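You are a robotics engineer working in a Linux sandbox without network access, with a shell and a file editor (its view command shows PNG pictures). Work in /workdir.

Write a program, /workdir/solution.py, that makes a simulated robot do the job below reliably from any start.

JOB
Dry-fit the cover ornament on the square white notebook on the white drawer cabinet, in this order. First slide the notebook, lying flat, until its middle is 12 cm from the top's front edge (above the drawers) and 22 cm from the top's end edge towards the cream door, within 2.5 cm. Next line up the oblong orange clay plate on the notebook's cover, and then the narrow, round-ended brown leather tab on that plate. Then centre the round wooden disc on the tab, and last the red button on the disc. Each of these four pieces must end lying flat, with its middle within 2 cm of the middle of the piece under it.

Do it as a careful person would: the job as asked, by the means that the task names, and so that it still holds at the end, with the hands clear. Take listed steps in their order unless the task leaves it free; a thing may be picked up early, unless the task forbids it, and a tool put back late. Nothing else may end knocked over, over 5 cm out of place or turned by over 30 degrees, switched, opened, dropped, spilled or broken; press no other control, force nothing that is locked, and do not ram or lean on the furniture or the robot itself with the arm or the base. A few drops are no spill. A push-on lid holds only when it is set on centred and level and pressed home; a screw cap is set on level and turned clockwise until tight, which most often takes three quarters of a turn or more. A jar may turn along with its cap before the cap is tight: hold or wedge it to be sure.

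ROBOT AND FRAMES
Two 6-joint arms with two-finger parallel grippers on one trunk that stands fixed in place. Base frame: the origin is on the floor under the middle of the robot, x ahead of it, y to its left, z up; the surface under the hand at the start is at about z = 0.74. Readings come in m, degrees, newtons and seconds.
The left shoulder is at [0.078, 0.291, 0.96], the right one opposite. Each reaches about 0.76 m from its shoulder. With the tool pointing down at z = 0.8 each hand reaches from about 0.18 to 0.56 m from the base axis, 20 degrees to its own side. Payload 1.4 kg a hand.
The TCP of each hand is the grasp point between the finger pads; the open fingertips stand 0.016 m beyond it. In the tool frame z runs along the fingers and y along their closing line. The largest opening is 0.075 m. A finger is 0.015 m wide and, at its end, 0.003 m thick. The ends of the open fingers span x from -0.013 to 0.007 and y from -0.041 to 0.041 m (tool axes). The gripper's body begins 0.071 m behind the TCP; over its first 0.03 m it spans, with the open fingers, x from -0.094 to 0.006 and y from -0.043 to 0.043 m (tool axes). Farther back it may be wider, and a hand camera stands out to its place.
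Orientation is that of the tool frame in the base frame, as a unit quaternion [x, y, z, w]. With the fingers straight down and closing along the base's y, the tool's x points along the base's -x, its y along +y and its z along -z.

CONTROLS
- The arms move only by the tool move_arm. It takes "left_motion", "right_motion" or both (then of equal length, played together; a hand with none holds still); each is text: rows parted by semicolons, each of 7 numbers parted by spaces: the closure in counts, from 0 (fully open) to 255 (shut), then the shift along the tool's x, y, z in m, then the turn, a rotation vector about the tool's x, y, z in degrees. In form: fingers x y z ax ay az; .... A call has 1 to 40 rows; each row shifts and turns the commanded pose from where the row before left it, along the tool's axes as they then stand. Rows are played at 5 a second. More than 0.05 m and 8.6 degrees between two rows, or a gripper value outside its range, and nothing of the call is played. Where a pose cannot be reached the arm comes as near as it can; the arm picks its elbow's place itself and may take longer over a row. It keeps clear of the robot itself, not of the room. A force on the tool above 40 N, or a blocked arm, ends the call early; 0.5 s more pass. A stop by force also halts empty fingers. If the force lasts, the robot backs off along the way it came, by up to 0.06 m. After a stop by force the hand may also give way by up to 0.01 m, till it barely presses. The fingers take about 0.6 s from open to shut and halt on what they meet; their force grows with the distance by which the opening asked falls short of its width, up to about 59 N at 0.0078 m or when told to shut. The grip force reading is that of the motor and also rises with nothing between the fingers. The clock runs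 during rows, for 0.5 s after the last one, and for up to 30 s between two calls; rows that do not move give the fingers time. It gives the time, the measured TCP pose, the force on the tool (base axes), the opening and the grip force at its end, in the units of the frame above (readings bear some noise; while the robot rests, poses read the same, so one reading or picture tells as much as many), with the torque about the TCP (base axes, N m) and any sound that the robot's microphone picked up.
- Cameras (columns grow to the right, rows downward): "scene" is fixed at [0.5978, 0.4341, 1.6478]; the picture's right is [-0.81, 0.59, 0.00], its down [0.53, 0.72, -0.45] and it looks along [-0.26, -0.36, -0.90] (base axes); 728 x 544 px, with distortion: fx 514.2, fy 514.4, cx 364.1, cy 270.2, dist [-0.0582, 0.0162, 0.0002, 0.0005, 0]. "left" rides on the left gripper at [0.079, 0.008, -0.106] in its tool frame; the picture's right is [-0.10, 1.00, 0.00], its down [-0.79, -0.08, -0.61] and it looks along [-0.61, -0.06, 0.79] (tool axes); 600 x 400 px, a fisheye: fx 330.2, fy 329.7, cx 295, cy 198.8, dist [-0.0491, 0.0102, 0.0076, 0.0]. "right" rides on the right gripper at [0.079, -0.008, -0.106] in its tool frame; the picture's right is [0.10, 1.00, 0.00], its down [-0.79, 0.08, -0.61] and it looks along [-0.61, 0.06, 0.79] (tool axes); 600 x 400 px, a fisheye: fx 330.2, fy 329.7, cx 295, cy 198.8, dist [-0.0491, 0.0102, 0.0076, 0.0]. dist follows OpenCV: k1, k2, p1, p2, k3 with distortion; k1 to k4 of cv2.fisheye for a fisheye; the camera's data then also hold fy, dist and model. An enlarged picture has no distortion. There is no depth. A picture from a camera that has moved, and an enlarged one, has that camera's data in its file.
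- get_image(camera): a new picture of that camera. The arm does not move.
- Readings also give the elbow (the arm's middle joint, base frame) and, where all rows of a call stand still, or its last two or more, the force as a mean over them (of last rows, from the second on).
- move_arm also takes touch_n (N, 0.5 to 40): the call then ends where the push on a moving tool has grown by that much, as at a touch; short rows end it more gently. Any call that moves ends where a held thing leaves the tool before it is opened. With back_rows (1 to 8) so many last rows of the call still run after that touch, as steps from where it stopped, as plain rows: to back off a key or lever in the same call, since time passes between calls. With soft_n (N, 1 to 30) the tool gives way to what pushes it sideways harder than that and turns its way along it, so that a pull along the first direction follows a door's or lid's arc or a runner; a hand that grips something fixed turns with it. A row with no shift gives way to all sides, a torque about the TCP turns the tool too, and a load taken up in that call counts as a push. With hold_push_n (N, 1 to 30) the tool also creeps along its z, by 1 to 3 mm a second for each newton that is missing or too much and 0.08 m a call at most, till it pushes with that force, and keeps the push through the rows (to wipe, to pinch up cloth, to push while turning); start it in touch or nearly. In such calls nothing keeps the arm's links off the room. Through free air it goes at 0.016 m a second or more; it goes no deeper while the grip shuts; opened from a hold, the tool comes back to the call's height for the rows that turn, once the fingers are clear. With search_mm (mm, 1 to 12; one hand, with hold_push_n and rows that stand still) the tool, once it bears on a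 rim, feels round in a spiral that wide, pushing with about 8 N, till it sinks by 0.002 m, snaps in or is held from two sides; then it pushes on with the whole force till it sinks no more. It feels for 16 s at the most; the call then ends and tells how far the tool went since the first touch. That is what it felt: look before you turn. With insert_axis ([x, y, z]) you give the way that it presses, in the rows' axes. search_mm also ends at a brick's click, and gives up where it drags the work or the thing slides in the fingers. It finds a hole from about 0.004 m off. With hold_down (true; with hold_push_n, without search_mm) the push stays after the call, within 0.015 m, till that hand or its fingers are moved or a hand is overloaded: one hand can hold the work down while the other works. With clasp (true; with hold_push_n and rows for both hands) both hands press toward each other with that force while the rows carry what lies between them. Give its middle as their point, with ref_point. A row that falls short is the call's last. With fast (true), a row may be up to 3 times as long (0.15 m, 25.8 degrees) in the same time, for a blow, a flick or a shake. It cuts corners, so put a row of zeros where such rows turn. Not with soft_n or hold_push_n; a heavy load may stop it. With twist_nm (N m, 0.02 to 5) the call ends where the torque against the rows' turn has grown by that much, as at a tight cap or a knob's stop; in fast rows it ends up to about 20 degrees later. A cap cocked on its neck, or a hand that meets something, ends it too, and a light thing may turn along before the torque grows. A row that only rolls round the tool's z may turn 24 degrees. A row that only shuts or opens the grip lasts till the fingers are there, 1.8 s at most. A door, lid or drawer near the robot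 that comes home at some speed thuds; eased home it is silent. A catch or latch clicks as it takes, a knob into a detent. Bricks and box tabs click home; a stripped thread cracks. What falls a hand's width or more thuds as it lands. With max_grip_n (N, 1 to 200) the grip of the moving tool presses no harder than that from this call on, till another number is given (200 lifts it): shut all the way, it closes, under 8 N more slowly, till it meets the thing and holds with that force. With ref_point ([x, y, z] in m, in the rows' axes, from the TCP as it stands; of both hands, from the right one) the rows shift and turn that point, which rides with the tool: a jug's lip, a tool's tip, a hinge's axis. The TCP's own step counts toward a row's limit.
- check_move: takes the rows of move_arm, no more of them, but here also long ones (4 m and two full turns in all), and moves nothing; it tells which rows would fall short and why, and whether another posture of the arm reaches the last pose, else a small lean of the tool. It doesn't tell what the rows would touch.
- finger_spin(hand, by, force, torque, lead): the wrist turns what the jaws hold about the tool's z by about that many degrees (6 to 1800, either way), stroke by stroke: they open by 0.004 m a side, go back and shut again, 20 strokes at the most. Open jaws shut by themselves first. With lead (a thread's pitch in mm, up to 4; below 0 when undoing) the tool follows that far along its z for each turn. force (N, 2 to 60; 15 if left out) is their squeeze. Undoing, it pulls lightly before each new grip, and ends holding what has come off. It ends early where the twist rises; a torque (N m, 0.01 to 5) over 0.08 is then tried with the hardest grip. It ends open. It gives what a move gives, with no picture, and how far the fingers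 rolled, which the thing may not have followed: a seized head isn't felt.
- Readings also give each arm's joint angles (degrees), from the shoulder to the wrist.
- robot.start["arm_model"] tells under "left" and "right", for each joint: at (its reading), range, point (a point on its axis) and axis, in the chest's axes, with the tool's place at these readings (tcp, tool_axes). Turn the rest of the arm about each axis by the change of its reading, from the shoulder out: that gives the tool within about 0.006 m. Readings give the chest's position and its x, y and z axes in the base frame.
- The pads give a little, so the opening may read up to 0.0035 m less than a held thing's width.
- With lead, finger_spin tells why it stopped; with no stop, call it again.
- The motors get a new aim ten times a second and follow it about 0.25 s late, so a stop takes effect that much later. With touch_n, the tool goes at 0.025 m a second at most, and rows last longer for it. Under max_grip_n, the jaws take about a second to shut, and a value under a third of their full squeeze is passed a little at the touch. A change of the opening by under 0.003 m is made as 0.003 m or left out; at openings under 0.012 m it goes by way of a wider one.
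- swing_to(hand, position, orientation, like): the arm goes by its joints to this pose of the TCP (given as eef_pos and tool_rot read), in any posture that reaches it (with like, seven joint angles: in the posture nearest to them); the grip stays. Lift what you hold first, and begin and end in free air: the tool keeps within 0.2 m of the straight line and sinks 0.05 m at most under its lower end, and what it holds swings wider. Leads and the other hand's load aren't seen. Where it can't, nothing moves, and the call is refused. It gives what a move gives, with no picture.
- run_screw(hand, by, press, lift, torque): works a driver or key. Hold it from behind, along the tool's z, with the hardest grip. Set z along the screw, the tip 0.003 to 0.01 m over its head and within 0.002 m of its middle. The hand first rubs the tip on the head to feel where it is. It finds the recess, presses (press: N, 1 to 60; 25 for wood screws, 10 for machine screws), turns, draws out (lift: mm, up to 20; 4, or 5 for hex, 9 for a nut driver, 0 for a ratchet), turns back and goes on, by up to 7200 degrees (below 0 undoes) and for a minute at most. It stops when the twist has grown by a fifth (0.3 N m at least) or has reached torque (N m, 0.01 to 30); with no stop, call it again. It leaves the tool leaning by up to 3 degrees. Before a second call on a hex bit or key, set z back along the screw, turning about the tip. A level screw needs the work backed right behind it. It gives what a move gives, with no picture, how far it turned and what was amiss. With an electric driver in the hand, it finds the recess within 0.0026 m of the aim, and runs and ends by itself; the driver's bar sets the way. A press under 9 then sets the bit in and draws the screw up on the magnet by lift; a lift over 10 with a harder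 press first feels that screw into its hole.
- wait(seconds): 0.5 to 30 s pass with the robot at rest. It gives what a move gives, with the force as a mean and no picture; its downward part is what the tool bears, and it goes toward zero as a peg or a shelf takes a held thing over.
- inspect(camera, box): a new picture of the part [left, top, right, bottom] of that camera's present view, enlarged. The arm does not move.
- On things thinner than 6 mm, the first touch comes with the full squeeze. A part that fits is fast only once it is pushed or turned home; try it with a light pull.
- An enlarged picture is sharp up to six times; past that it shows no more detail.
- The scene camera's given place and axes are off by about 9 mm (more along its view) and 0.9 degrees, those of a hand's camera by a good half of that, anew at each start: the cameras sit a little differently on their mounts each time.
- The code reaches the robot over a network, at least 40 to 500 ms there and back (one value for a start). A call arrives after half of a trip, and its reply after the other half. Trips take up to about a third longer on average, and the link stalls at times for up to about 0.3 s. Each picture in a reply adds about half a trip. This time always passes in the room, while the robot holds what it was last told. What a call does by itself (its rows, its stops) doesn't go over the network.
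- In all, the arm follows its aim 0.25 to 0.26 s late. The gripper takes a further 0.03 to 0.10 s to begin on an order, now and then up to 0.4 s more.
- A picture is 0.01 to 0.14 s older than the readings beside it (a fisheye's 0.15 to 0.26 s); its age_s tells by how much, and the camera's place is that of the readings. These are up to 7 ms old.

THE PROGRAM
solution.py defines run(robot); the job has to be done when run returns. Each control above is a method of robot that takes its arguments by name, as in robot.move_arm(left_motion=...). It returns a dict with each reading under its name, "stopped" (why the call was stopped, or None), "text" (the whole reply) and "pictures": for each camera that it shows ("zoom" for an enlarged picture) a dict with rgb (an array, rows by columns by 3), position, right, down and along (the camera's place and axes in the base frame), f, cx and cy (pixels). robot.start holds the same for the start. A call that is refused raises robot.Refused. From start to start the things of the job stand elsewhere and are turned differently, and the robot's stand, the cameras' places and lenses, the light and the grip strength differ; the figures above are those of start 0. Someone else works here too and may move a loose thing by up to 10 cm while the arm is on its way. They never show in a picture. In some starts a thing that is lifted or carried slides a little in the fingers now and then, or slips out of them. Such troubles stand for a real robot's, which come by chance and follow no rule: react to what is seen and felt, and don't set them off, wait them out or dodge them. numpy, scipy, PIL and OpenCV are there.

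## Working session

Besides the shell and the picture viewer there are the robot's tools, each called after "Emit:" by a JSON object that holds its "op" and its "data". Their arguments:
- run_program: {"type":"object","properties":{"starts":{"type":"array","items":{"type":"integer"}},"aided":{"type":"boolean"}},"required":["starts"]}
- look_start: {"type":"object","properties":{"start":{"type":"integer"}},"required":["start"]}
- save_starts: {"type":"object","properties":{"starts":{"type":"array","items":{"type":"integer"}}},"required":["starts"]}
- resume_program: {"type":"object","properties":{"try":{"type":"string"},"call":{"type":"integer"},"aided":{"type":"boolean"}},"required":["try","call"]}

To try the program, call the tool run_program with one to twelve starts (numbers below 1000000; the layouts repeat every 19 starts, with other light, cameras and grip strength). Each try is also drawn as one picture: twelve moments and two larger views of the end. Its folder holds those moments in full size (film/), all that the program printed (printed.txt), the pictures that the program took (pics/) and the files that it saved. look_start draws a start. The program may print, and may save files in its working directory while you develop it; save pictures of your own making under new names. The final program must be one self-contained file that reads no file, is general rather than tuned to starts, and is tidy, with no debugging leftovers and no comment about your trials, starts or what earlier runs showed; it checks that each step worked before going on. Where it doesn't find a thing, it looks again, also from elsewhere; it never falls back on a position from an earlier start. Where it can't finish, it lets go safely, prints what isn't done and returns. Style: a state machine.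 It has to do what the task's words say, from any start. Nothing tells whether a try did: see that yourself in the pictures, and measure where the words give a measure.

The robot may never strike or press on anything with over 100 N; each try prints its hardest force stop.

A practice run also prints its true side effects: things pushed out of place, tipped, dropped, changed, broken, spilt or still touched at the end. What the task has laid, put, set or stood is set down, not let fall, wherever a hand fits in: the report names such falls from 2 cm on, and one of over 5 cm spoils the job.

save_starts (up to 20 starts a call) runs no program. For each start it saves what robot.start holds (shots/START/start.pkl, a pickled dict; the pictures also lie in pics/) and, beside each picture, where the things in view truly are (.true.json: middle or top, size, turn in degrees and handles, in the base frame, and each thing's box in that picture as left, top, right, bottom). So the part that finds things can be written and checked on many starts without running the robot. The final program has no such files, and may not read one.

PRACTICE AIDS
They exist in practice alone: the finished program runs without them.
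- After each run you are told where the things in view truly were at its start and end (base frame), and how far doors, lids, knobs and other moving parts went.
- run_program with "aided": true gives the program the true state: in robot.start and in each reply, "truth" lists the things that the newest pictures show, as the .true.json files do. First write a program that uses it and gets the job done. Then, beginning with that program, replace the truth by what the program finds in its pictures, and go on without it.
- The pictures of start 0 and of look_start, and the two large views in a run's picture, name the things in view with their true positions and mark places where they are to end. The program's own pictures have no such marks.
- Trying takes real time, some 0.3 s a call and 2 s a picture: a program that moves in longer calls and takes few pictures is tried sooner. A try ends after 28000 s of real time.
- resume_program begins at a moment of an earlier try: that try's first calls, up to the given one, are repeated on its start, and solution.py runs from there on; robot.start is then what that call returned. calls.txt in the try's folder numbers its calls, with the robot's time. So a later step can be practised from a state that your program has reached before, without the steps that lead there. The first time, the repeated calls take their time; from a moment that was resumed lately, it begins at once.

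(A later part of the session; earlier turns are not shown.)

```bash
cd /workdir/dev; cat p1_base.py p3_arm.py
```

```text
"""Dry-fit the cover ornament: slide the notebook to its place, then stack the four pieces on it.

World  finds the things by their outlines and keeps one estimate of where they lie and of how far
       each camera, and with it each hand, is from where it is read.
Arm    moves one soft-jointed arm in that corrected frame and finds surfaces by touch.
Job    is the state machine; every step is checked by sight or feel before the next one begins.
"""
from collections import Counter, namedtuple
from enum import Enum, auto
from itertools import product

import cv2
import numpy as np
from scipy.spatial.transform import Rotation

# The job. Lengths are in metres and angles in radians, unless a name says degrees.
TOP_Z = 0.74
FROM_FRONT_EDGE, FROM_END_EDGE = 0.12, 0.22
EDGE_INSET = 0.004  # from above, the front edge shows this far inside the top
STACK = ("notebook", "plate", "tab", "disc", "button")
PIECES = STACK[1:]
SIDES = ("left", "right")

# A thing is a flat prism with rounded corners. It looks the same when turned by `symmetry_deg`
# (0: round). `hue` and `value` bound its colour, taken relative to the white of the cabinet.
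Shape = namedtuple("Shape", "length width radius height symmetry_deg hue value")
SHAPES = {
    "notebook": Shape(0.160, 0.160, 0.002, 0.020, 90, None, (0.55, 2.0)),
    "plate": Shape(0.0686, 0.0486, 0.003, 0.008, 180, (7, 27), (0.40, 2.0)),
    "tab": Shape(0.080, 0.032, 0.012, 0.002, 180, (8, 21), (0.10, 0.90)),
    "disc": Shape(0.0506, 0.0506, 0.0253, 0.008, 0, (22, 48), (0.42, 2.0)),
    "button": Shape(0.0294, 0.0294, 0.0147, 0.005, 0, (-12, 6), (0.30, 2.0)),
    "corner": Shape(0.30, 0.30, 0.0, 0.0, 360, None, (0.55, 2.0)),  # of front edge and end edge
}

# The gripper, in tool axes.
MAX_GAP = 0.075
TIP = np.array([0.003, 0.0, 0.016])  # between the ends of the fingers, where a thing is pinched
APEX = np.array([0.006, 0.0022, 0.016])  # a finger's point; its y counts from the pad
UP = np.array([0.0, 0.0, 1.0])


# ---------------------------------------------------------------------------------------------
# Geometry
# ---------------------------------------------------------------------------------------------
def rot(vector):
    return cv2.Rodrigues(np.array(vector, float))[0]


def rotvec(matrix):
    return Rotation.from_matrix(matrix).as_rotvec()


def turn(yaw):
    """The matrix that turns plane vectors by yaw."""
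    c, s = np.cos(yaw), np.sin(yaw)
    return np.array([[c, -s], [s, c]])


def heading(yaw):
    return turn(yaw)[:, 0]


def wrap(angle, period):
    return (angle + period / 2) % period - period / 2


def ramp(value, low, high):
    """0 at low, 1 at high, straight between them."""
    return np.clip((value - low) / (high - low), 0.0, 1.0)


def overlap(span, other):
    return max(span[0], other[0]) < min(span[1], other[1])


def hand_axes(yaw, tilt):
    """Tool axes with a level closing line: the fingers point down, tilted towards yaw."""
    return rot(yaw * UP) @ rot([0.0, -tilt, 0.0]) @ np.diag([-1.0, 1.0, -1.0])


def outline(name):
    """Points round a thing in its own plane axes, and the outward normal at each."""
    shape = SHAPES[name]
    if name == "corner":
        run = np.linspace(0.01, shape.length, 30)[:, None]
        return (np.vstack([run * [0, -1], run * [1, 0]]),
                np.repeat([[-1.0, 0.0], [0.0, 1.0]], len(run), axis=0))
    step = np.clip(shape.length / 22, 0.0025, 0.006)
    half = np.array([shape.length, shape.width]) / 2 - shape.radius
    points, normals = [], []
    for k, sign in enumerate([(1, 1), (-1, 1), (-1, -1), (1, -1)]):
        count = int(shape.radius * np.pi / 2 / step)
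        for i in range(count):
            normals.append(heading((k + (i + 0.5) / count) * np.pi / 2))
            points.append(half * sign + shape.radius * normals[-1])
        normal, along = turn((k + 1) * np.pi / 2).T
        count = int(2 * half[k % 2] / step)
        for i in range(count):
            normals.append(normal)
            points.append(half * sign + shape.radius * normal
                          + along * 2 * half[k % 2] * (i + 0.5) / count)
    return np.array(points), np.array(normals)


OUTLINES = {name: outline(name) for name in SHAPES}


def placed_outline(name, pose):
    """The outline of a thing at pose (x, y, z of its underside, yaw), in base axes."""
    points, normals = OUTLINES[name]
    turned = turn(pose[3] if SHAPES[name].symmetry_deg else 0.0).T
    return points @ turned + pose[:2], normals @ turned


def distance_to(name, pose, points):
    """How far plane points lie outside a thing's footprint; negative inside it."""
    shape = SHAPES[name]
    half = np.array([shape.length, shape.width]) / 2 - shape.radius
    excess = np.abs((points - pose[:2]) @ turn(pose[3])) - half
    return (np.linalg.norm(np.maximum(excess, 0), axis=-1)
            + np.minimum(excess.max(axis=-1), 0) - shape.radius)


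def outward(name, pose, point):
    """The way that leads from a plane point straight out of, or away from, a thing's footprint."""
    ahead, behind = (distance_to(name, pose, point + s * np.eye(2)) for s in (0.004, -0.004))
    return heading(np.arctan2(*(ahead - behind)[::-1]))


def clearance(name, pose, places, other, other_pose):
    """The room between two things, for each of the places that the first one's middle may take."""
    points = placed_outline(other, other_pose)[0] - (places - pose[:2])[..., None, :]
    return np.minimum(distance_to(name, pose, points).min(axis=-1),
                      distance_to(other, other_pose, places))


def grid_round(middle, half, step):
    xs, ys = (step * np.arange(-round(h / step), round(h / step) + 1) for h in half)
    return middle + np.stack(np.meshgrid(xs, ys, indexing="ij"), axis=-1)


# ---------------------------------------------------------------------------------------------
# Moving
# ---------------------------------------------------------------------------------------------
JOINTS = [0, 1, 3, 4, 5, 6]  # the third joint reading is fixed on these arms
LEAST_ELBOW = np.radians(40)  # a straighter arm follows its aim badly
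TRAVEL_Z = 0.88
PARKING = {"left": (0.26, 0.44, 0.93), "right": (0.28, -0.32, 0.93)}
GRIP_N = 18
STIFFNESS = np.array([90, 90, 90, 10, 10, 10])  # of the joints, in N m per radian
MOST_GIVE = 0.105  # an arm that stays farther from its aim counts as blocked
FLEX = 0.0004  # how far dragging fingertips lag behind their reading, per newton of their push
LEVER = 0.12  # weighs the hand's turns against its shifts


class Arm:
    """One arm. `tip` and `axes` are where its fingertips truly are, as far as the world knows;
    `aim` is the pose of the TCP that its motors were last told, which they trail."""

    def __init__(self, robot, world, side):
        self.robot, self.world, self.side = robot, world, side
        model, chest = robot.start["arm_model"][side], np.array(robot.start["chest axes"])
        origin = np.array(robot.start["chest position"])
        self.home = np.radians(model["at"])[JOINTS]
        self.limits = (np.radians(model["range"])[JOINTS] + [0.03, -0.03]).T
        self.limits[0, 2] = LEAST_ELBOW
        self.hinges = np.array(model["point"])[JOINTS] @ chest + origin
        self.spindles = np.array(model["axis"])[JOINTS] @ chest
        self.spindles /= np.linalg.norm(self.spindles, axis=1, keepdims=True)
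        self.home_pose = (model["tcp"] @ chest + origin,
                          rot(rotvec((model["tool_axes"] @ chest).T)))
        self.read(robot.start)
        self.aim = self.position, self.rotation
        self.closure = 0
        self.joints_at_picture = self.joints
        self.finger_rays = {-1: [], 1: []}  # from the camera to each finger's point, in tool axes
        self.mount = None  # how far the camera sits from its given place, in tool axes
        self.lead = 0.0  # how far ahead of a piece's middle the fingers have learnt to aim
        self.view(robot.start["pictures"][side])

    def read(self, reply):
        self.position = np.array(reply[f"{self.side}_eef_pos"])
        self.rotation = Rotation.from_quat(reply[f"{self.side}_tool_rot"]).as_matrix()
        self.joints = np.radians(reply[f"{self.side}_joint angles"])[JOINTS]
        self.gap = reply[f"{self.side}_finger_gap"]

    @property
    def axes(self):
        return rot(self.world[self.side][3:]) @ self.rotation

    @property
    def tip(self):
        return self.position + self.world[self.side][:3] + self.axes @ TIP

    @property
    def yaw(self):
        return np.arctan2(-self.axes[0, 1], self.axes[1, 1])

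    @property
    def lowest(self):
        """The height of the fingers' points."""
        return self.tip[2] + (APEX[0] - TIP[0]) * self.axes[2, 0]

    def as_read(self, tip, axes):
        """What the TCP reads when the fingertips truly have this pose."""
        offset = self.world[self.side]
        return tip - axes @ TIP - offset[:3], rot(-offset[3:]) @ axes

    def bearing(self, place):
        """The yaw that points from the shoulder to a place."""
        return np.arctan2(*(place[:2] - self.hinges[0, :2])[::-1])

    def forward(self, joints):
        """The TCP's position and axes at these joint angles, and how each joint moves them."""
        axes, shift, hinges, spindles = np.eye(3), np.zeros(3), [], []
        for hinge, spindle, angle in zip(self.hinges, self.spindles, joints - self.home):
            hinges.append(axes @ hinge + shift)
            spindles.append(axes @ spindle)
            axes = axes @ rot(spindle * angle)
            shift = hinges[-1] - axes @ hinge
        position = axes @ self.home_pose[0] + shift
        slope = np.hstack([np.cross(spindles, position - hinges), LEVER * np.array(spindles)]).T
        return position, axes @ self.home_pose[1], slope

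    def inverse(self, position, axes, joints):
        """The joint angles that come nearest to a pose of the TCP, and whether they reach it."""
        for _ in range(30):
            at, at_axes, slope = self.forward(joints)
            error = np.append(position - at, LEVER * rotvec(axes @ at_axes.T))
            if np.linalg.norm(error) < 0.0002:
                return joints, True
            for _ in range(2):  # the second pass leaves out the joints that are at their stops
                step = np.linalg.solve(slope.T @ slope + 2e-4 * np.eye(6), slope.T @ error)
                slope = slope * (np.clip(joints + step, *self.limits) != joints)
            joints = np.clip(joints + step * min(1, 0.4 / np.abs(step).max()), *self.limits)
        return joints, False

    def reaches(self, tip, axes):
        """Whether the arm can work at this pose, with some reach to spare."""
        joints, reached = self.inverse(*self.as_read(tip, axes), self.home)
        return reached and joints[2] > LEAST_ELBOW + np.radians(9)

    def send(self, position, axes, still=1, **options):
        """Leads the aim to a pose, through poses that the arm can take; False if it was stopped.
        It starts and stops gently, since the soft arm swings after a jerk."""
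        start, start_axes = self.aim
        twist = rotvec(axes @ start_axes.T)
        count = max(38 * np.linalg.norm(position - start) ** 0.5, 17 * np.linalg.norm(twist))
        path, joints = [self.aim], self.joints
        for phase in np.linspace(0, 2 * np.pi, int(np.clip(count, 1, 40 - still)) + 1)[1:]:
            share = (phase - np.sin(phase)) / (2 * np.pi)
            pose = start + share * (position - start), rot(share * twist) @ start_axes
            joints, reached = self.inverse(*pose, joints)
            pose = pose if reached else self.forward(joints)[:2]
            shift, swing = pose[0] - path[-1][0], rotvec(pose[1] @ path[-1][1].T)
            part = 1 / max(1, np.linalg.norm(shift) / 0.048, np.linalg.norm(swing) / 0.145)
            path.append((path[-1][0] + part * shift, rot(part * swing) @ path[-1][1]))
        rows = [[*(a.T @ (q - p)), *np.degrees(rotvec(a.T @ b))]
                for (p, a), (q, b) in zip(path, path[1:])] + [[0.0] * 6] * still
        motion = "; ".join(f"{self.closure} " + " ".join(f"{v:.5f}" for v in row) for row in rows)
        reply = self.robot.move_arm(**{f"{self.side}_motion": motion}, **options)
        self.read(reply)
        self.aim = (self.position, self.rotation) if reply["stopped"] else path[-1]
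        return not reply["stopped"]

    def nudge(self, shift, twist=(0.0, 0.0, 0.0), **options):
        """Shifts the aim of the fingertips, and turns it about them."""
        position, axes = self.aim
        turned = rot(twist) @ axes
        return self.send(position + shift + (axes - turned) @ TIP, turned, **options)

    def go(self, tip, axes, **options):
        """A move through free air."""
        arrived = self.send(*self.as_read(tip, axes), **options)
        if np.linalg.norm(self.aim[0] - self.position) > 0.03:
            self.rest()
        if np.linalg.norm(self.aim[0] - self.position) > 0.03:
            self.aim = self.position, self.rotation
        return arrived

    def rest(self):
        """Waits till the hand has stopped swinging."""
        for _ in range(5):
            before = self.position
            self.read(self.robot.wait(seconds=0.5))
            if np.linalg.norm(self.position - before) < 0.0004:
                break

    def travel(self, tip, axes):
        """Goes to a pose over the things on the cabinet: up, across and down."""
        if np.linalg.norm(tip[:2] - self.tip[:2]) > 0.05:
            if self.tip[2] < TRAVEL_Z - 0.02:
                self.go(np.append(self.tip[:2], TRAVEL_Z), self.axes, still=0)
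            if tip[2] < TRAVEL_Z - 0.02:
                self.go(np.append(tip[:2], TRAVEL_Z), axes, still=0)
        self.go(tip, axes)

    def park(self):
        if np.linalg.norm(self.tip - PARKING[self.side]) > 0.04:
            self.travel(np.array(PARKING[self.side]), hand_axes(0.0, 0.0))

    def settle(self, tip, axes):
        """Works off the joints' sag and friction near a pose."""
        for _ in range(5):
            shift, twist = tip - self.tip, rotvec(axes @ self.axes.T)
            if (np.linalg.norm(shift[:2]) < 0.0015 and -0.006 < shift[2] < 0.003
                    and np.linalg.norm(twist) < 0.015):
                return
            if not self.nudge(shift * [0.9, 0.9, 0.7], 0.7 * twist):
                return

    def lower(self, place, surface):
        """Goes down over a place till the hand stops sinking; returns its height over `surface`."""
        heights, sank = [self.lowest - surface], False
        while heights[-1] > -0.012 and len(heights) < 30:
            above, aside = heights[-1], place - self.tip[:2]
            free = above > 0.005 and np.linalg.norm((self.position - self.aim[0])[:2]) < 0.01
            steer = 0.6 if free and np.linalg.norm(aside) > 0.001 else 0.0
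            moved = self.nudge([*(steer * aside), -np.clip(above / 2.5, 0.003, 0.008)])
            heights.append(self.lowest - surface)
            sank = sank or heights[0] - heights[-1] > 0.003
            steps = 2 if heights[-1] < 0.004 else 4
            stalled = len(heights) > steps and heights[-1 - steps] - heights[-1] < 0.0015
            if not moved or (stalled and sank) or self.position[2] - self.aim[0][2] > 0.028:
                break
        return heights[-1]

    def give(self, force):
        """The shift and the turn from the hand to an aim that puts this force on the fingertips."""
        at, axes, slope = self.forward(self.joints)
        torques = slope.T @ np.append(force, np.cross(axes @ TIP, force) / LEVER)
        bent, bent_axes, _ = self.forward(self.joints + torques / STIFFNESS)
        return bent - at, bent_axes @ axes.T

    def press(self, tip, axes, force):
        """Aims so that the fingertips, when at this pose, bear on a thing with this force."""
        (position, rotation), (shift, twist) = self.as_read(tip, axes), self.give(force)
        return self.send(position + shift, twist @ rotation)

    def drag(self, shift, push):
        """Presses the fingertips down and draws them along, with a pull that grows as they lag."""
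        start, axes = self.tip, self.axes
        way = np.append(shift, 0.0) / np.linalg.norm(shift)
        push = min(push, MOST_GIVE / np.linalg.norm(self.give(0.45 * way - UP)[0]))
        length, force = np.linalg.norm(shift) + FLEX * push, push * (0.3 * way - UP)
        for _ in range(20):
            done = (self.tip - start) @ way
            if done > length - 0.003 or np.linalg.norm(force[:2]) > push + 6:
                break
            ahead = np.append(start[:2], self.tip[2]) + min(done + 0.02, length) * way
            if self.press(ahead, axes, force):
                lag = (ahead - self.tip)[:2]
                force[:2] += 100 * lag + 0.4 * np.sign(lag @ way[:2]) * way[:2]
            else:
                force *= 0.8
        self.press(self.tip, axes, np.zeros(3))

    def ease(self):
        """Takes the hand just off what it rests on, so that opening fingers drag nothing along."""
        place = self.tip[:2]
        self.nudge((self.position[2] + 0.002 - self.aim[0][2]) * UP)
        resting = self.lowest
        for _ in range(7):
            self.nudge([*(0.7 * (place - self.tip[:2])), 0.002])
            if self.lowest > resting + 0.0009:
                break

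    def rise(self, height):
        self.nudge((height + 0.005 - self.lowest + self.position[2] - self.aim[0][2]) * UP)

    def set_gap(self, gap):
        """Opens the fingers that far; with 0 they close on what lies between them."""
        closure = int(255 * np.clip(1 - gap / MAX_GAP, 0, 1))
        if closure != self.closure:
            self.closure = closure
            self.send(*self.aim, still=4 if gap else 6, max_grip_n=GRIP_N)

    def view(self, picture=None):
        """A picture of the hand's camera. The arm's error drifts with every change of posture."""
        if picture is None:
            self.rest()
            picture = self.robot.get_image(camera=self.side)["pictures"][self.side]
        change = np.degrees(np.linalg.norm(self.joints - self.joints_at_picture))
        self.joints_at_picture = self.joints
        self.world.loosen(self.side, [min(0.0007 + 0.00005 * change, 0.004)] * 3
                          + [np.radians(min(0.25 + 0.025 * change, 2.0))] * 3)
        view = View(picture, self.side, self.position)
        if self.mount is None:
            self.world.loosen(self.side, [0.005] * 3 + [0.0] * 3)
        if self.gap > MAX_GAP - 0.001:
            self.measure_mount(view)
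        if self.mount is not None:
            view.centre += self.rotation @ self.mount
        return view

    def measure_mount(self, view):
        """Finds how the camera sits from where it sees the points of the two open fingers."""
        normal, pull = np.zeros((3, 3)), np.zeros(3)
        for sign, rays in self.finger_rays.items():
            apex = (APEX + [0.0, MAX_GAP / 2, 0.0]) * [1, sign, 1]
            expected = view.project(self.position + self.rotation @ apex, np.zeros(6))
            pixel = view.finger_point(expected)
            if pixel is not None:
                rays.append(self.rotation.T @ view.fisheye_ray(pixel))
            if rays:
                ray = np.median(rays, axis=0)
                across = np.eye(3) - np.outer(ray, ray) / (ray @ ray)
                normal += across
                pull += across @ (apex - self.rotation.T @ (view.centre - self.position))
        if all(self.finger_rays.values()):
            self.mount = np.linalg.solve(normal, pull)
```

```bash
cd /workdir/dev; cat p2_vision.py
```

```text
# ---------------------------------------------------------------------------------------------
# Seeing
# ---------------------------------------------------------------------------------------------
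CELL = 0.002  # grid of the coarse search
DIRECTIONS = 16
SEARCH_MIDDLE, SEARCH_HALF = np.array([0.50, -0.08]), np.array([0.27, 0.46])
SAG = 0.005  # about how much lower a piece's middle is when it leans on a thing than when on it
# In a hand camera's pixels: how far below a finger's point, and its least and most width there.
FINGER_WIDTHS = ((2, 5.0, 10.0), (8, 10.0, 16.5), (16, 16.0, 25.0))

# Edge points of one thing in one picture: their indices in its outline, their heights above its
# underside, their pixels and their normals in the picture.
Marks = namedtuple("Marks", "index height pixels normals")
# A sighting is `sure` if it shows so much of a thing that it counts against what was known before.
Sighting = namedtuple("Sighting", "pose marks sure")
Lean = namedtuple("Lean", "support downhill")


def sample(image, pixels, border=0.0):
    pixels = pixels.astype(np.float32)
    return cv2.remap(image, pixels[..., 0], pixels[..., 1], cv2.INTER_LINEAR, borderValue=border)


def contrast(name, inside, outside):
    """The step in Lab colour across an edge, in units of a clear edge of that thing."""
    step = inside - outside
    if name == "notebook":  # lighter and less pink than its sides, its shadow and the cabinet
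        return (step[..., 0] - step[..., 1]) / 3.0
    return np.sqrt(np.square(step).sum(axis=-1)) / (18.0 if name == "corner" else 14.0)


class View:
    """One picture with its camera. An `offset` shifts that camera and turns it about `pivot`."""

    def __init__(self, picture, camera, pivot=None):
        self.picture, self.camera = picture, camera
        self.centre = np.array(picture["position"], float)
        self.pivot = self.centre.copy() if pivot is None else pivot
        self.axes = rot(rotvec(np.array([picture[k] for k in ("right", "down", "along")]).T))
        self.focal = np.array([picture["f"], picture.get("fy", picture["f"])])
        self.middle = np.array([picture["cx"], picture["cy"]])
        self.dist = np.array(picture.get("dist", np.zeros(5)), float)
        rgb = cv2.GaussianBlur(picture["rgb"].astype(np.float32), (0, 0), 0.8)
        self.glare = (rgb.min(axis=2) > 249).astype(np.float32)
        rgb /= self.white(rgb)
        self.lab = cv2.cvtColor(np.clip(0.8 * rgb, 0, 1), cv2.COLOR_RGB2Lab)
        hue, self.saturation, self.value = cv2.split(cv2.cvtColor(rgb, cv2.COLOR_RGB2HSV))
        self.hue = wrap(hue, 360)
        self.black = ((self.value < 0.45) & (self.saturation * self.value < 0.11)
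                      & (self.saturation < 0.6))
        robot = cv2.morphologyEx(self.black.astype(np.uint8), cv2.MORPH_OPEN, np.ones((5, 5)))
        self.hidden = cv2.dilate(robot, np.ones((5, 5))).astype(np.float32)

    def white(self, rgb):
        """The colour of the cabinet's top in this picture."""
        spots = np.mgrid[0.33:0.70:0.01, -0.30:0.20:0.01, TOP_Z:TOP_Z + 0.5].reshape(3, -1).T
        colours = sample(rgb, self.project(spots, np.zeros(6))[None])[0]
        colours = colours[colours.min(axis=1) > np.maximum(0.65 * colours.max(axis=1), 70)]
        if len(colours) < 30:
            return np.percentile(rgb.reshape(-1, 3), 90, axis=0).astype(np.float32) + 1
        light = colours.sum(axis=1)
        return np.median(colours[light >= np.median(light)], axis=0)

    def eye(self, offset):
        return self.pivot + offset[:3] + rot(offset[3:]) @ (self.centre - self.pivot)

    def project(self, points, offset):
        local = (points - self.eye(offset)) @ (rot(offset[3:]) @ self.axes)
        across = np.maximum(np.hypot(local[..., 0], local[..., 1]), 1e-9)
        angle, k = np.minimum(np.arctan2(across, local[..., 2]), 1.4), self.dist
        if self.picture.get("model") == "fisheye":
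            radius = angle * np.polyval([*k[3::-1], 1.0], angle ** 2)
        else:
            radius = np.tan(angle) * np.polyval([k[4], k[1], k[0], 1.0], np.tan(angle) ** 2)
        return local[..., :2] * (radius / across)[..., None] * self.focal + self.middle

    def fisheye_ray(self, pixel):
        plane = (pixel - self.middle) / self.focal
        angle = radius = np.linalg.norm(plane)
        for _ in range(8):
            angle = radius / np.polyval([*self.dist[3::-1], 1.0], angle ** 2)
        return self.axes @ np.append(np.sin(angle) * plane / radius, np.cos(angle))

    def likeness(self, name):
        """For each pixel, from 0 to 1: could it be the colour of this thing?"""
        shape = SHAPES[name]
        low, high = shape.value
        fit = ramp(self.value, low - 0.1, low) * ramp(self.value, high + 0.08, high)
        if shape.hue is None:
            return fit * ramp(self.saturation, 0.30, 0.18)
        low, high = shape.hue
        return (fit * ramp(self.saturation, 0.15, 0.30)
                * ramp(self.hue, low - 5, low) * ramp(self.hue, high + 5, high))

    def silhouette(self, name, pose, offset):
        points = placed_outline(name, pose)[0]
        solid = np.vstack([np.insert(points, 2, pose[2] + h, axis=1)
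                           for h in (0.0, SHAPES[name].height)])
        return cv2.convexHull(self.project(solid, offset).round().astype(np.int32))

    def hide(self, name, pose, offset):
        """Masks a thing, so that the edges it covers don't count against the things under it."""
        cv2.fillConvexPoly(self.hidden, self.silhouette(name, pose, offset), 1.0)

    def patches(self, name, offset, z, others):
        """The patches of a piece's colour and about its size, each as points of the plane at
        height z. Those of the `others` (names and poses) that look alike are left out."""
        shape, likeness = SHAPES[name], self.likeness(name) * ~self.black
        for other, pose in others.items():
            if other in PIECES and overlap(shape.hue, SHAPES[other].hue):
                cv2.fillConvexPoly(likeness, self.silhouette(other, pose, offset), 0.0)
        grid = grid_round(SEARCH_MIDDLE, SEARCH_HALF, CELL)
        mask = sample(likeness, self.project(np.insert(grid, 2, z, axis=2), offset)) > 0.5
        mask = cv2.morphologyEx(mask.astype(np.uint8), cv2.MORPH_OPEN, np.ones((3, 3)))
        labels, stats = cv2.connectedComponentsWithStats(mask)[1:3]
        shares = stats[:, cv2.CC_STAT_AREA] * CELL ** 2 / (shape.length * shape.width)
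        return [grid[labels == i] for i, share in enumerate(shares) if 0.2 < share < 1.6]

    def edge_levels(self, name, points, normals, offset):
        """The height at which each outline point shows as an edge, and whether it shows at all."""
        facing = ((self.eye(offset)[:2] - points) * normals).sum(axis=-1)
        if name == "corner":  # the top's edges stand out only against the floor beyond them
            return np.zeros(facing.shape), facing < -0.02
        own_sides = name in ("plate", "button")  # their sides have the colour of their faces
        height = np.where(own_sides & (facing > 0), 0.0, SHAPES[name].height)
        return height, np.ones(facing.shape, bool)

    def match(self, name, offset, middle, half, z, yaws, bias=0.0):
        """The pose within `half` of `middle`, at height z, where the outline meets most edges.
        `bias` is the share of its score that a place at the rim of that area loses."""
        points, normals = OUTLINES[name]
        pad = int(np.linalg.norm(points, axis=1).max() / CELL) + 2
        nx, ny = (np.asarray(half) / CELL).astype(int)
        grid = grid_round(middle, (CELL * (nx + pad), CELL * (ny + pad)), CELL)
        stack = np.dstack([self.lab, self.likeness(name)])
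        layers = {}
        for height in {0.0, SHAPES[name].height}:
            pixels = self.project(np.insert(grid, 2, z + height, axis=2), offset)
            layers[height] = (cv2.GaussianBlur(sample(stack, pixels), (0, 0), 0.6),
                              sample(self.hidden, pixels, 1.0))
        span = 1.6 if name in PIECES else 2.3
        votes = np.zeros((DIRECTIONS, *grid.shape[:2]), np.float32)
        for k in range(DIRECTIONS):
            normal = heading(2 * np.pi * k / DIRECTIONS)
            heights, shown = self.edge_levels(name, grid, normal, offset)
            for height, (colour, hidden) in layers.items():
                use = shown & (heights == height)
                if use.any():
                    inside, outside = (self.shifted(colour, s * normal) for s in (-span, span))
                    use &= sum(self.shifted(hidden, s * normal) for s in (-span, span)) < 0.2
                    edge = ramp(contrast(name, inside[..., :3], outside[..., :3]), 0.25, 1.0)
                    votes[k] += use * (inside[..., 3] * edge - 0.35)
        favour = 1 - bias * np.square((grid[pad:-pad, pad:-pad] - middle) / half).sum(axis=-1)
        best, best_pose = 0.0, None
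        for yaw in yaws:
            cells = np.round(points @ turn(yaw).T / CELL).astype(int) + pad
            angles = np.arctan2(normals[:, 1], normals[:, 0]) + yaw
            bins = np.round(angles * DIRECTIONS / (2 * np.pi)).astype(int) % DIRECTIONS
            score = np.zeros((2 * nx + 1, 2 * ny + 1), np.float32)
            for (i, j), k in zip(cells, bins):
                score += votes[k, i:i + 2 * nx + 1, j:j + 2 * ny + 1]
            score = favour * cv2.GaussianBlur(score, (0, 0), 0.8) / len(points)
            if score.max() > best:
                i, j = np.unravel_index(score.argmax(), score.shape)
                best, best_pose = score.max(), np.array([*grid[i + pad, j + pad], z, yaw])
        return best, best_pose

    @staticmethod
    def shifted(layer, cells):
        matrix = np.array([[1.0, 0.0, -cells[1]], [0.0, 1.0, -cells[0]]])
        return cv2.warpAffine(layer, matrix, layer.shape[1::-1], borderMode=cv2.BORDER_REPLICATE)

    def marks(self, name, pose, offset, reach):
        """The edges within `reach` of the outline, and how many outline points are in sight."""
        points, normals = placed_outline(name, pose)
        height, shown = self.edge_levels(name, points, normals, offset)
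        pixels, out, along = (
            self.project(np.column_stack([points + step, pose[2] + height]), offset)
            for step in (0.0, 0.001 * normals, 0.001 * normals @ turn(np.pi / 2)))
        along = along - pixels
        along /= np.maximum(np.linalg.norm(along, axis=1, keepdims=True), 1e-9)
        across = along @ turn(np.pi / 2)
        per_mm = ((out - pixels) * across).sum(axis=1)
        across *= np.sign(per_mm)[:, None]
        limit = np.maximum(np.abs(per_mm) * reach * 1000, 2.0)[:, None]
        steps = np.arange(-15.0, 15.1, 0.5)
        lines = pixels[:, None] + steps[:, None] * across[:, None]
        lab = np.mean([sample(self.lab, lines + s * along[:, None]) for s in (-2, 0, 2)], axis=0)
        hidden = sample(self.hidden, lines, 1.0) > 0.1
        near = np.abs(steps) <= limit
        shown &= ~(hidden & (np.abs(steps) <= 3)).any(axis=1)
        shown &= sample(self.glare, lines[:, np.abs(steps) <= 4]).min(axis=1) < 0.5
        inside = np.roll(sample(self.likeness(name), lines), 5, axis=1)
        sharp, clear = (contrast(name, np.roll(lab, n, axis=1), np.roll(lab, -n, axis=1)) * inside
                        for n in (2, 4))
        usable = near & (np.abs(steps) <= 12) & ~hidden & ~np.roll(hidden, -4, axis=1)
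        peaks = usable & (sharp >= np.maximum(*(np.roll(sharp, n, axis=1) for n in (1, -1))))
        score = peaks * np.sqrt(np.maximum(sharp, 0)) * np.exp(-0.7 * (steps / limit) ** 2)
        rows, best = np.arange(len(points)), score.argmax(axis=1)
        index = np.flatnonzero(shown & (score[rows, best] > 0) & (clear[rows, best] > 0.45))
        before, peak, after = (sharp[index, best[index] + i] for i in (-1, 0, 1))
        shift = steps[best[index]] + 0.25 * (before - after) / (before - 2 * peak + after - 1e-6)
        found = pixels[index] + shift[:, None] * across[index]
        return Marks(index, height[index], found, across[index]), shown.sum()

    def misfit(self, name, marks, pose, offset):
        """How far the outline lies from its marks, in units of an edge's usual error."""
        points = placed_outline(name, pose)[0][marks.index]
        points = np.column_stack([points, pose[2] + marks.height])
        distance = np.linalg.norm(points - self.centre, axis=1)
        usual = np.hypot(0.85, 0.00045 * self.focal[0] / distance)
        return ((self.project(points, offset) - marks.pixels) * marks.normals).sum(axis=1) / usual

    def finger_point(self, near):
        """The pixel of the finger's point near a pixel, if it stands out against a light ground."""
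        scale, size, middle = 3, np.array([61, 91]), near + [0, 10]
        patch = cv2.getRectSubPix(self.value, tuple(size), tuple(middle))
        patch = cv2.resize(patch, None, fx=scale, fy=scale)
        dark, light = np.percentile(patch, [5, 75])
        labels = cv2.connectedComponents((patch < (dark + light) / 2).astype(np.uint8))[1]
        low = labels[-1][labels[-1] > 0]
        if light - dark < 0.4 or len(low) == 0:
            return None
        ys, xs = np.nonzero(labels == np.bincount(low).argmax())
        top = ys.min()
        tapers = all(least < np.count_nonzero(ys == top + depth * scale) / scale < most
                     for depth, least, most in FINGER_WIDTHS)
        if top < 3 * scale or not tapers:
            return None
        point = np.array([xs[ys < top + 2 * scale].mean(), top])
        return middle + (point - 1) / scale - (size - 1) / 2


class World:
    """A Kalman filter over the cameras' offsets and the things' poses (x, y, underside, yaw)."""

    ANYWHERE = (0.05, 0.05, 0.0003, 0.5)

    def __init__(self):
        self.slot, size = {}, 0
        for name in (*SIDES, "scene", *SHAPES):
            self.slot[name] = slice(size, size + (4 if name in SHAPES else 6))
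            size = self.slot[name].stop
        self.mean, self.cov = np.zeros(size), np.eye(size) * 1e-8
        for side in SIDES:
            self.loosen(side, [0.006] * 3 + [0.05] * 3)
        self.loosen("scene", [0.012] * 3 + [0.016] * 3)
        self.known = {}  # for each thing with a known place, how often it has been seen there
        self.leaning = {}  # the Lean of each piece that doesn't lie flat; its pose is a rough one

    def __getitem__(self, name):
        return self.mean[self.slot[name]].copy()

    def loosen(self, name, sigma):
        self.cov[self.slot[name], self.slot[name]] += np.diag(np.square(sigma))

    def put(self, name, pose, sigma=0.01):
        """Notes that a thing has been brought to about this pose."""
        self.mean, self.cov = self.reset(self.mean, self.cov, name, pose,
                                         [sigma, sigma, 0.0003, 10 * sigma])
        self.known[name] = 1

    def shift(self, name, shift, sigma):
        """Notes that a thing has been slid by about this much."""
        self.mean[self.slot[name]][:2] += shift
        self.loosen(name, [sigma, sigma, 0.0, 10 * sigma])
        self.leaning.pop(name, None)

    def forget(self, name):
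        self.known.pop(name, None)
        self.leaning.pop(name, None)

    def reset(self, mean, cov, name, pose, sigma):
        mean, cov, slot = mean.copy(), cov.copy(), self.slot[name]
        cov[slot, :] = cov[:, slot] = 0.0
        mean[slot], cov[slot, slot] = pose, np.diag(np.square(sigma))
        return mean, cov

    def upper_face(self, name):
        return self[name][2] + SHAPES[name].height

    def resting_height(self, name, place):
        """The height of what a thing with its middle at this place lies on."""
        earlier = STACK[:STACK.index(name)] if name in STACK else ()
        return max([TOP_Z] + [self.upper_face(other) for other in earlier if other in self.known
                              and distance_to(other, self[other], place) < 0])

    def riders(self, name):
        """The pieces that lie on a thing."""
        return [other for other in STACK[STACK.index(name) + 1:] if other in self.known
                and distance_to(name, self[name], self[other][:2]) < 0]

    def inside_top(self, points):
        """How far plane points lie inside the top's front edge and end edge."""
        corner = self["corner"]
        return ((points - corner[:2]) @ turn(corner[3]) * [1, -1]).min(axis=-1)

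    def observe(self, view, wanted=()):
        """Takes in a picture and returns the things seen; `wanted` ones are sought all over it."""
        for name in set(self.known) - {"corner"}:
            self.loosen(name, [0.0004, 0.0004, 0.0, 0.004])
        sightings = {}
        for name in (*STACK[::-1], "corner"):
            found = self.find_near(view, name, self[name]) if name in self.known else None
            covered = name in STACK and name in self.known and any(
                np.linalg.norm((sightings[other].pose - self[other])[:2]) < 0.015
                for other in self.riders(name) if other in sightings)
            if name in wanted and not covered and not (found and found.sure):
                found = self.find_anywhere(view, name) or found
            if found:
                sightings[name] = found
            if name in STACK and (found or name in self.known):
                view.hide(name, found.pose if found else self[name], self[view.camera])
        seen = self.fuse(view, sightings)
        self.leaning = {name: lean for name, lean in self.leaning.items() if name not in seen}
        for name in PIECES:
            pose = self[name]
            z = self.resting_height(name, pose[:2])
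            if name in self.known and abs(z - pose[2]) > 0.0015:
                self.put(name, [*pose[:2], z, pose[3]], sigma=0.004)
        return seen

    def find_near(self, view, name, pose, held=False):
        spread = np.sqrt(np.diag(self.cov))
        camera, own = spread[self.slot[view.camera]], spread[self.slot[name]]
        lever = np.linalg.norm(pose[:3] - view.pivot)
        doubt = np.linalg.norm([camera[:3].max(), lever * camera[3:].max(), own[:2].max()])
        half = min(0.008 + 2 * doubt, 0.06)
        count = 0 if SHAPES[name].symmetry_deg == 0 else 2 if own[3] < 0.05 else 5
        yaws = pose[3] + np.radians(4 if name in PIECES else 2.5) * np.arange(-count, count + 1)
        guess = view.match(name, self[view.camera], pose[:2], [half, half], pose[2], yaws, 0.4)[1]
        return self.refine(view, name, guess, held)

    def find_anywhere(self, view, name):
        offset, symmetry = self[view.camera], SHAPES[name].symmetry_deg
        step = 7.5 if name in PIECES else 3.0
        yaws = np.radians(np.arange(-15, 16, step) if name == "corner"
                          else np.arange(-symmetry / 2, symmetry / 2, step) if symmetry else [0.0])
        guesses = [view.match(name, offset, SEARCH_MIDDLE, SEARCH_HALF, TOP_Z, yaws)]
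        if name in PIECES and "notebook" in self.known:
            guesses.append(view.match(name, offset, self["notebook"][:2], [0.08, 0.08],
                                      self.upper_face("notebook") + 0.004, yaws))
        for score, guess in sorted(guesses, key=lambda g: -g[0]):
            if score > 0:
                place, z = self.landing(name, view.eye(offset), guess)
                guess = view.match(name, offset, place, [0.012, 0.012], z, yaws)[1]
                found = self.refine(view, name, guess)
                if found and found.sure and self.on_cabinet(view, name, found.pose):
                    return found
        return None

    def find_leaning(self, views):
        """A piece whose outline fits nowhere may lean on another thing: it is sought by colour."""
        missing = [name for name in SHAPES if name not in self.known]
        if len(missing) != 1 or missing[0] not in PIECES:
            return
        name, z, finds = missing[0], self.upper_face("notebook"), []
        others = {other: self[other] for other in STACK if other != name}
        for view in views:
            for patch in view.patches(name, self[view.camera], z, others):
                touched = [other for other, pose in others.items()
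                           if np.abs(distance_to(other, pose, patch)).min() < 0.008]
                middle = patch.mean(axis=0)
                if (touched and self.inside_top(middle) > 0
                        and np.linalg.norm(middle - self[name][:2]) < 0.13):
                    finds.append((patch, view, max(touched, key=self.upper_face)))
        if finds:
            patch, view, support = max(finds, key=lambda find: len(find[0]))
            eye, face = view.eye(self[view.camera]), self.upper_face(support) + SHAPES[name].height
            place = eye[:2] + (patch.mean(axis=0) - eye[:2]) * (eye[2] - face + SAG) / (eye[2] - z)
            downhill = outward(support, self[support], place)
            place += downhill * max(0.003 - distance_to(support, self[support], place), 0.0)
            longest = np.linalg.eigh(np.cov(patch.T))[1][:, -1]
            self.put(name, [*place, self.resting_height(name, place), np.arctan2(*longest[::-1])])
            self.leaning[name] = Lean(support, downhill)

    def landing(self, name, eye, pose):
        """Where a thing comes to rest on its line of sight from `eye`: its place and its height."""
        line = pose[:3] + SHAPES[name].height * UP - eye
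        for z in sorted({TOP_Z, *(self.upper_face(n) for n in self.known)}, reverse=True):
            place = (eye + line * (z + SHAPES[name].height - eye[2]) / line[2])[:2]
            if self.resting_height(name, place) >= z:
                break
        return place, self.resting_height(name, place)

    def on_cabinet(self, view, name, pose):
        """Whether a thing at this pose is seen from above, on the cabinet, with white round it."""
        if name == "corner":
            return True
        sight = view.centre - pose[:3]
        if (sight[2] < 0.55 * np.linalg.norm(sight)
                or ("corner" in self.known and self.inside_top(pose[:2]) < -0.02)):
            return False
        points, normals = placed_outline(name, pose)
        pixels = view.project(np.insert(points + 0.02 * normals, 2, TOP_Z, axis=1),
                              self[view.camera])[None]
        return pose[2] > TOP_Z + 0.01 or sample(view.likeness("corner"), pixels).mean() > 0.35

    def refine(self, view, name, guess, held=False):
        """Fits one thing to the picture from a guess; returns the sighting if it is a sound one."""
        if guess is None:
            return None
        prior = self.reset(self.mean, self.cov, name, guess, [0.02, 0.02, 0.002, 0.3])
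        if held:  # it moves with the camera, so it says nothing about where that is
            prior = self.reset(*prior, view.camera, self[view.camera], [1e-4] * 6)
        state, slot, camera = prior[0], self.slot[name], self.slot[view.camera]
        for reach in (0.005, 0.003, 0.002, 0.002):
            marks, in_sight = view.marks(name, state[slot], state[camera], reach)
            if len(marks.index) < 10:
                return None
            state = self.solve(view, {name: marks}, *prior, state, spread=reach * 500)[0]
        good = np.abs(view.misfit(name, marks, state[slot], state[camera])) < 1.3
        marks = Marks(*(column[good] for column in marks))
        normals = OUTLINES[name][1]
        weakest_way = np.linalg.eigvalsh(normals[marks.index].T @ normals[marks.index])[0]
        fixed = weakest_way >= 0.08 * len(normals)
        if (good.sum() < 0.25 * len(normals) or not (fixed or name == "notebook")
                or good.sum() < (0.72 if name in PIECES else 0.5) * in_sight):
            return None
        pose = state[slot].copy()
        pose[2] = pose[2] if held else guess[2]
        sure = fixed and good.sum() >= (0.5 if name == "corner" else 0.66) * len(normals)
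        return Sighting(pose, marks, sure)

    def solve(self, view, marks, mean, cov, state, spread=np.inf):
        """Gauss-Newton over prior and marks: the new state, its information and its cost."""
        prior = np.linalg.inv(cov)
        for _ in range(3):
            information, pull = prior.copy(), prior @ (mean - state)
            cost = (state - mean) @ prior @ (state - mean)
            for name, found in marks.items():
                index = np.r_[self.slot[name], self.slot[view.camera]]
                trials = state[index] + 1e-5 * np.eye(11, 10, -1)
                error, *moved = (view.misfit(name, found, x[:4], x[4:]) for x in trials)
                slope = (np.array(moved) - error).T / 1e-5
                weight = 12.0 / len(error) / (1 + (error / spread) ** 2)
                information[np.ix_(index, index)] += slope.T @ (weight[:, None] * slope)
                pull[index] -= slope.T @ (weight * error)
                cost += 12.0 * np.mean(np.square(error))
            state = state + np.linalg.solve(information, pull)
        return state, information, cost

    def fuse(self, view, sightings):
        """Updates the filter and returns the sightings that it took. Where one doesn't fit, the
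        thing is taken to have been moved if the sighting is sure; if not, that is dropped."""
        start = self.mean.copy()
        for name, found in sightings.items():
            period, yaw = np.radians(SHAPES[name].symmetry_deg), self.slot[name].stop - 1
            old_turn = wrap(self.mean[yaw] - found.pose[3], period) if period else 0.0
            self.mean[yaw], start[self.slot[name]] = found.pose[3] + old_turn, found.pose

        def taken(odd):
            return {name for name, found in sightings.items() if found.sure or name not in odd}

        def attempt(odd):
            prior = self.mean, self.cov
            for name in odd & taken(odd):
                prior = self.reset(*prior, name, sightings[name].pose, self.ANYWHERE)
            marks = {name: sightings[name].marks for name in sorted(taken(odd))}
            return self.solve(view, marks, *prior, start)

        odd = set(sightings) - set(self.known)
        result = attempt(odd)
        while result[2] > 24 and set(sightings) - odd:
            options = {name: attempt(odd | {name}) for name in sorted(set(sightings) - odd)}
            name = min(options, key=lambda n: options[n][2] + 8 * sightings[n].sure
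                       + 30 * (n == "corner" and sightings[n].sure))
            if options[name][2] > result[2] - 20:
                break
            odd.add(name)
            result = options[name]
        self.mean, self.cov = result[0], np.linalg.inv(result[1])
        for name in taken(odd):
            self.known[name] = 1 if name in odd else self.known[name] + 1
        return taken(odd)
```

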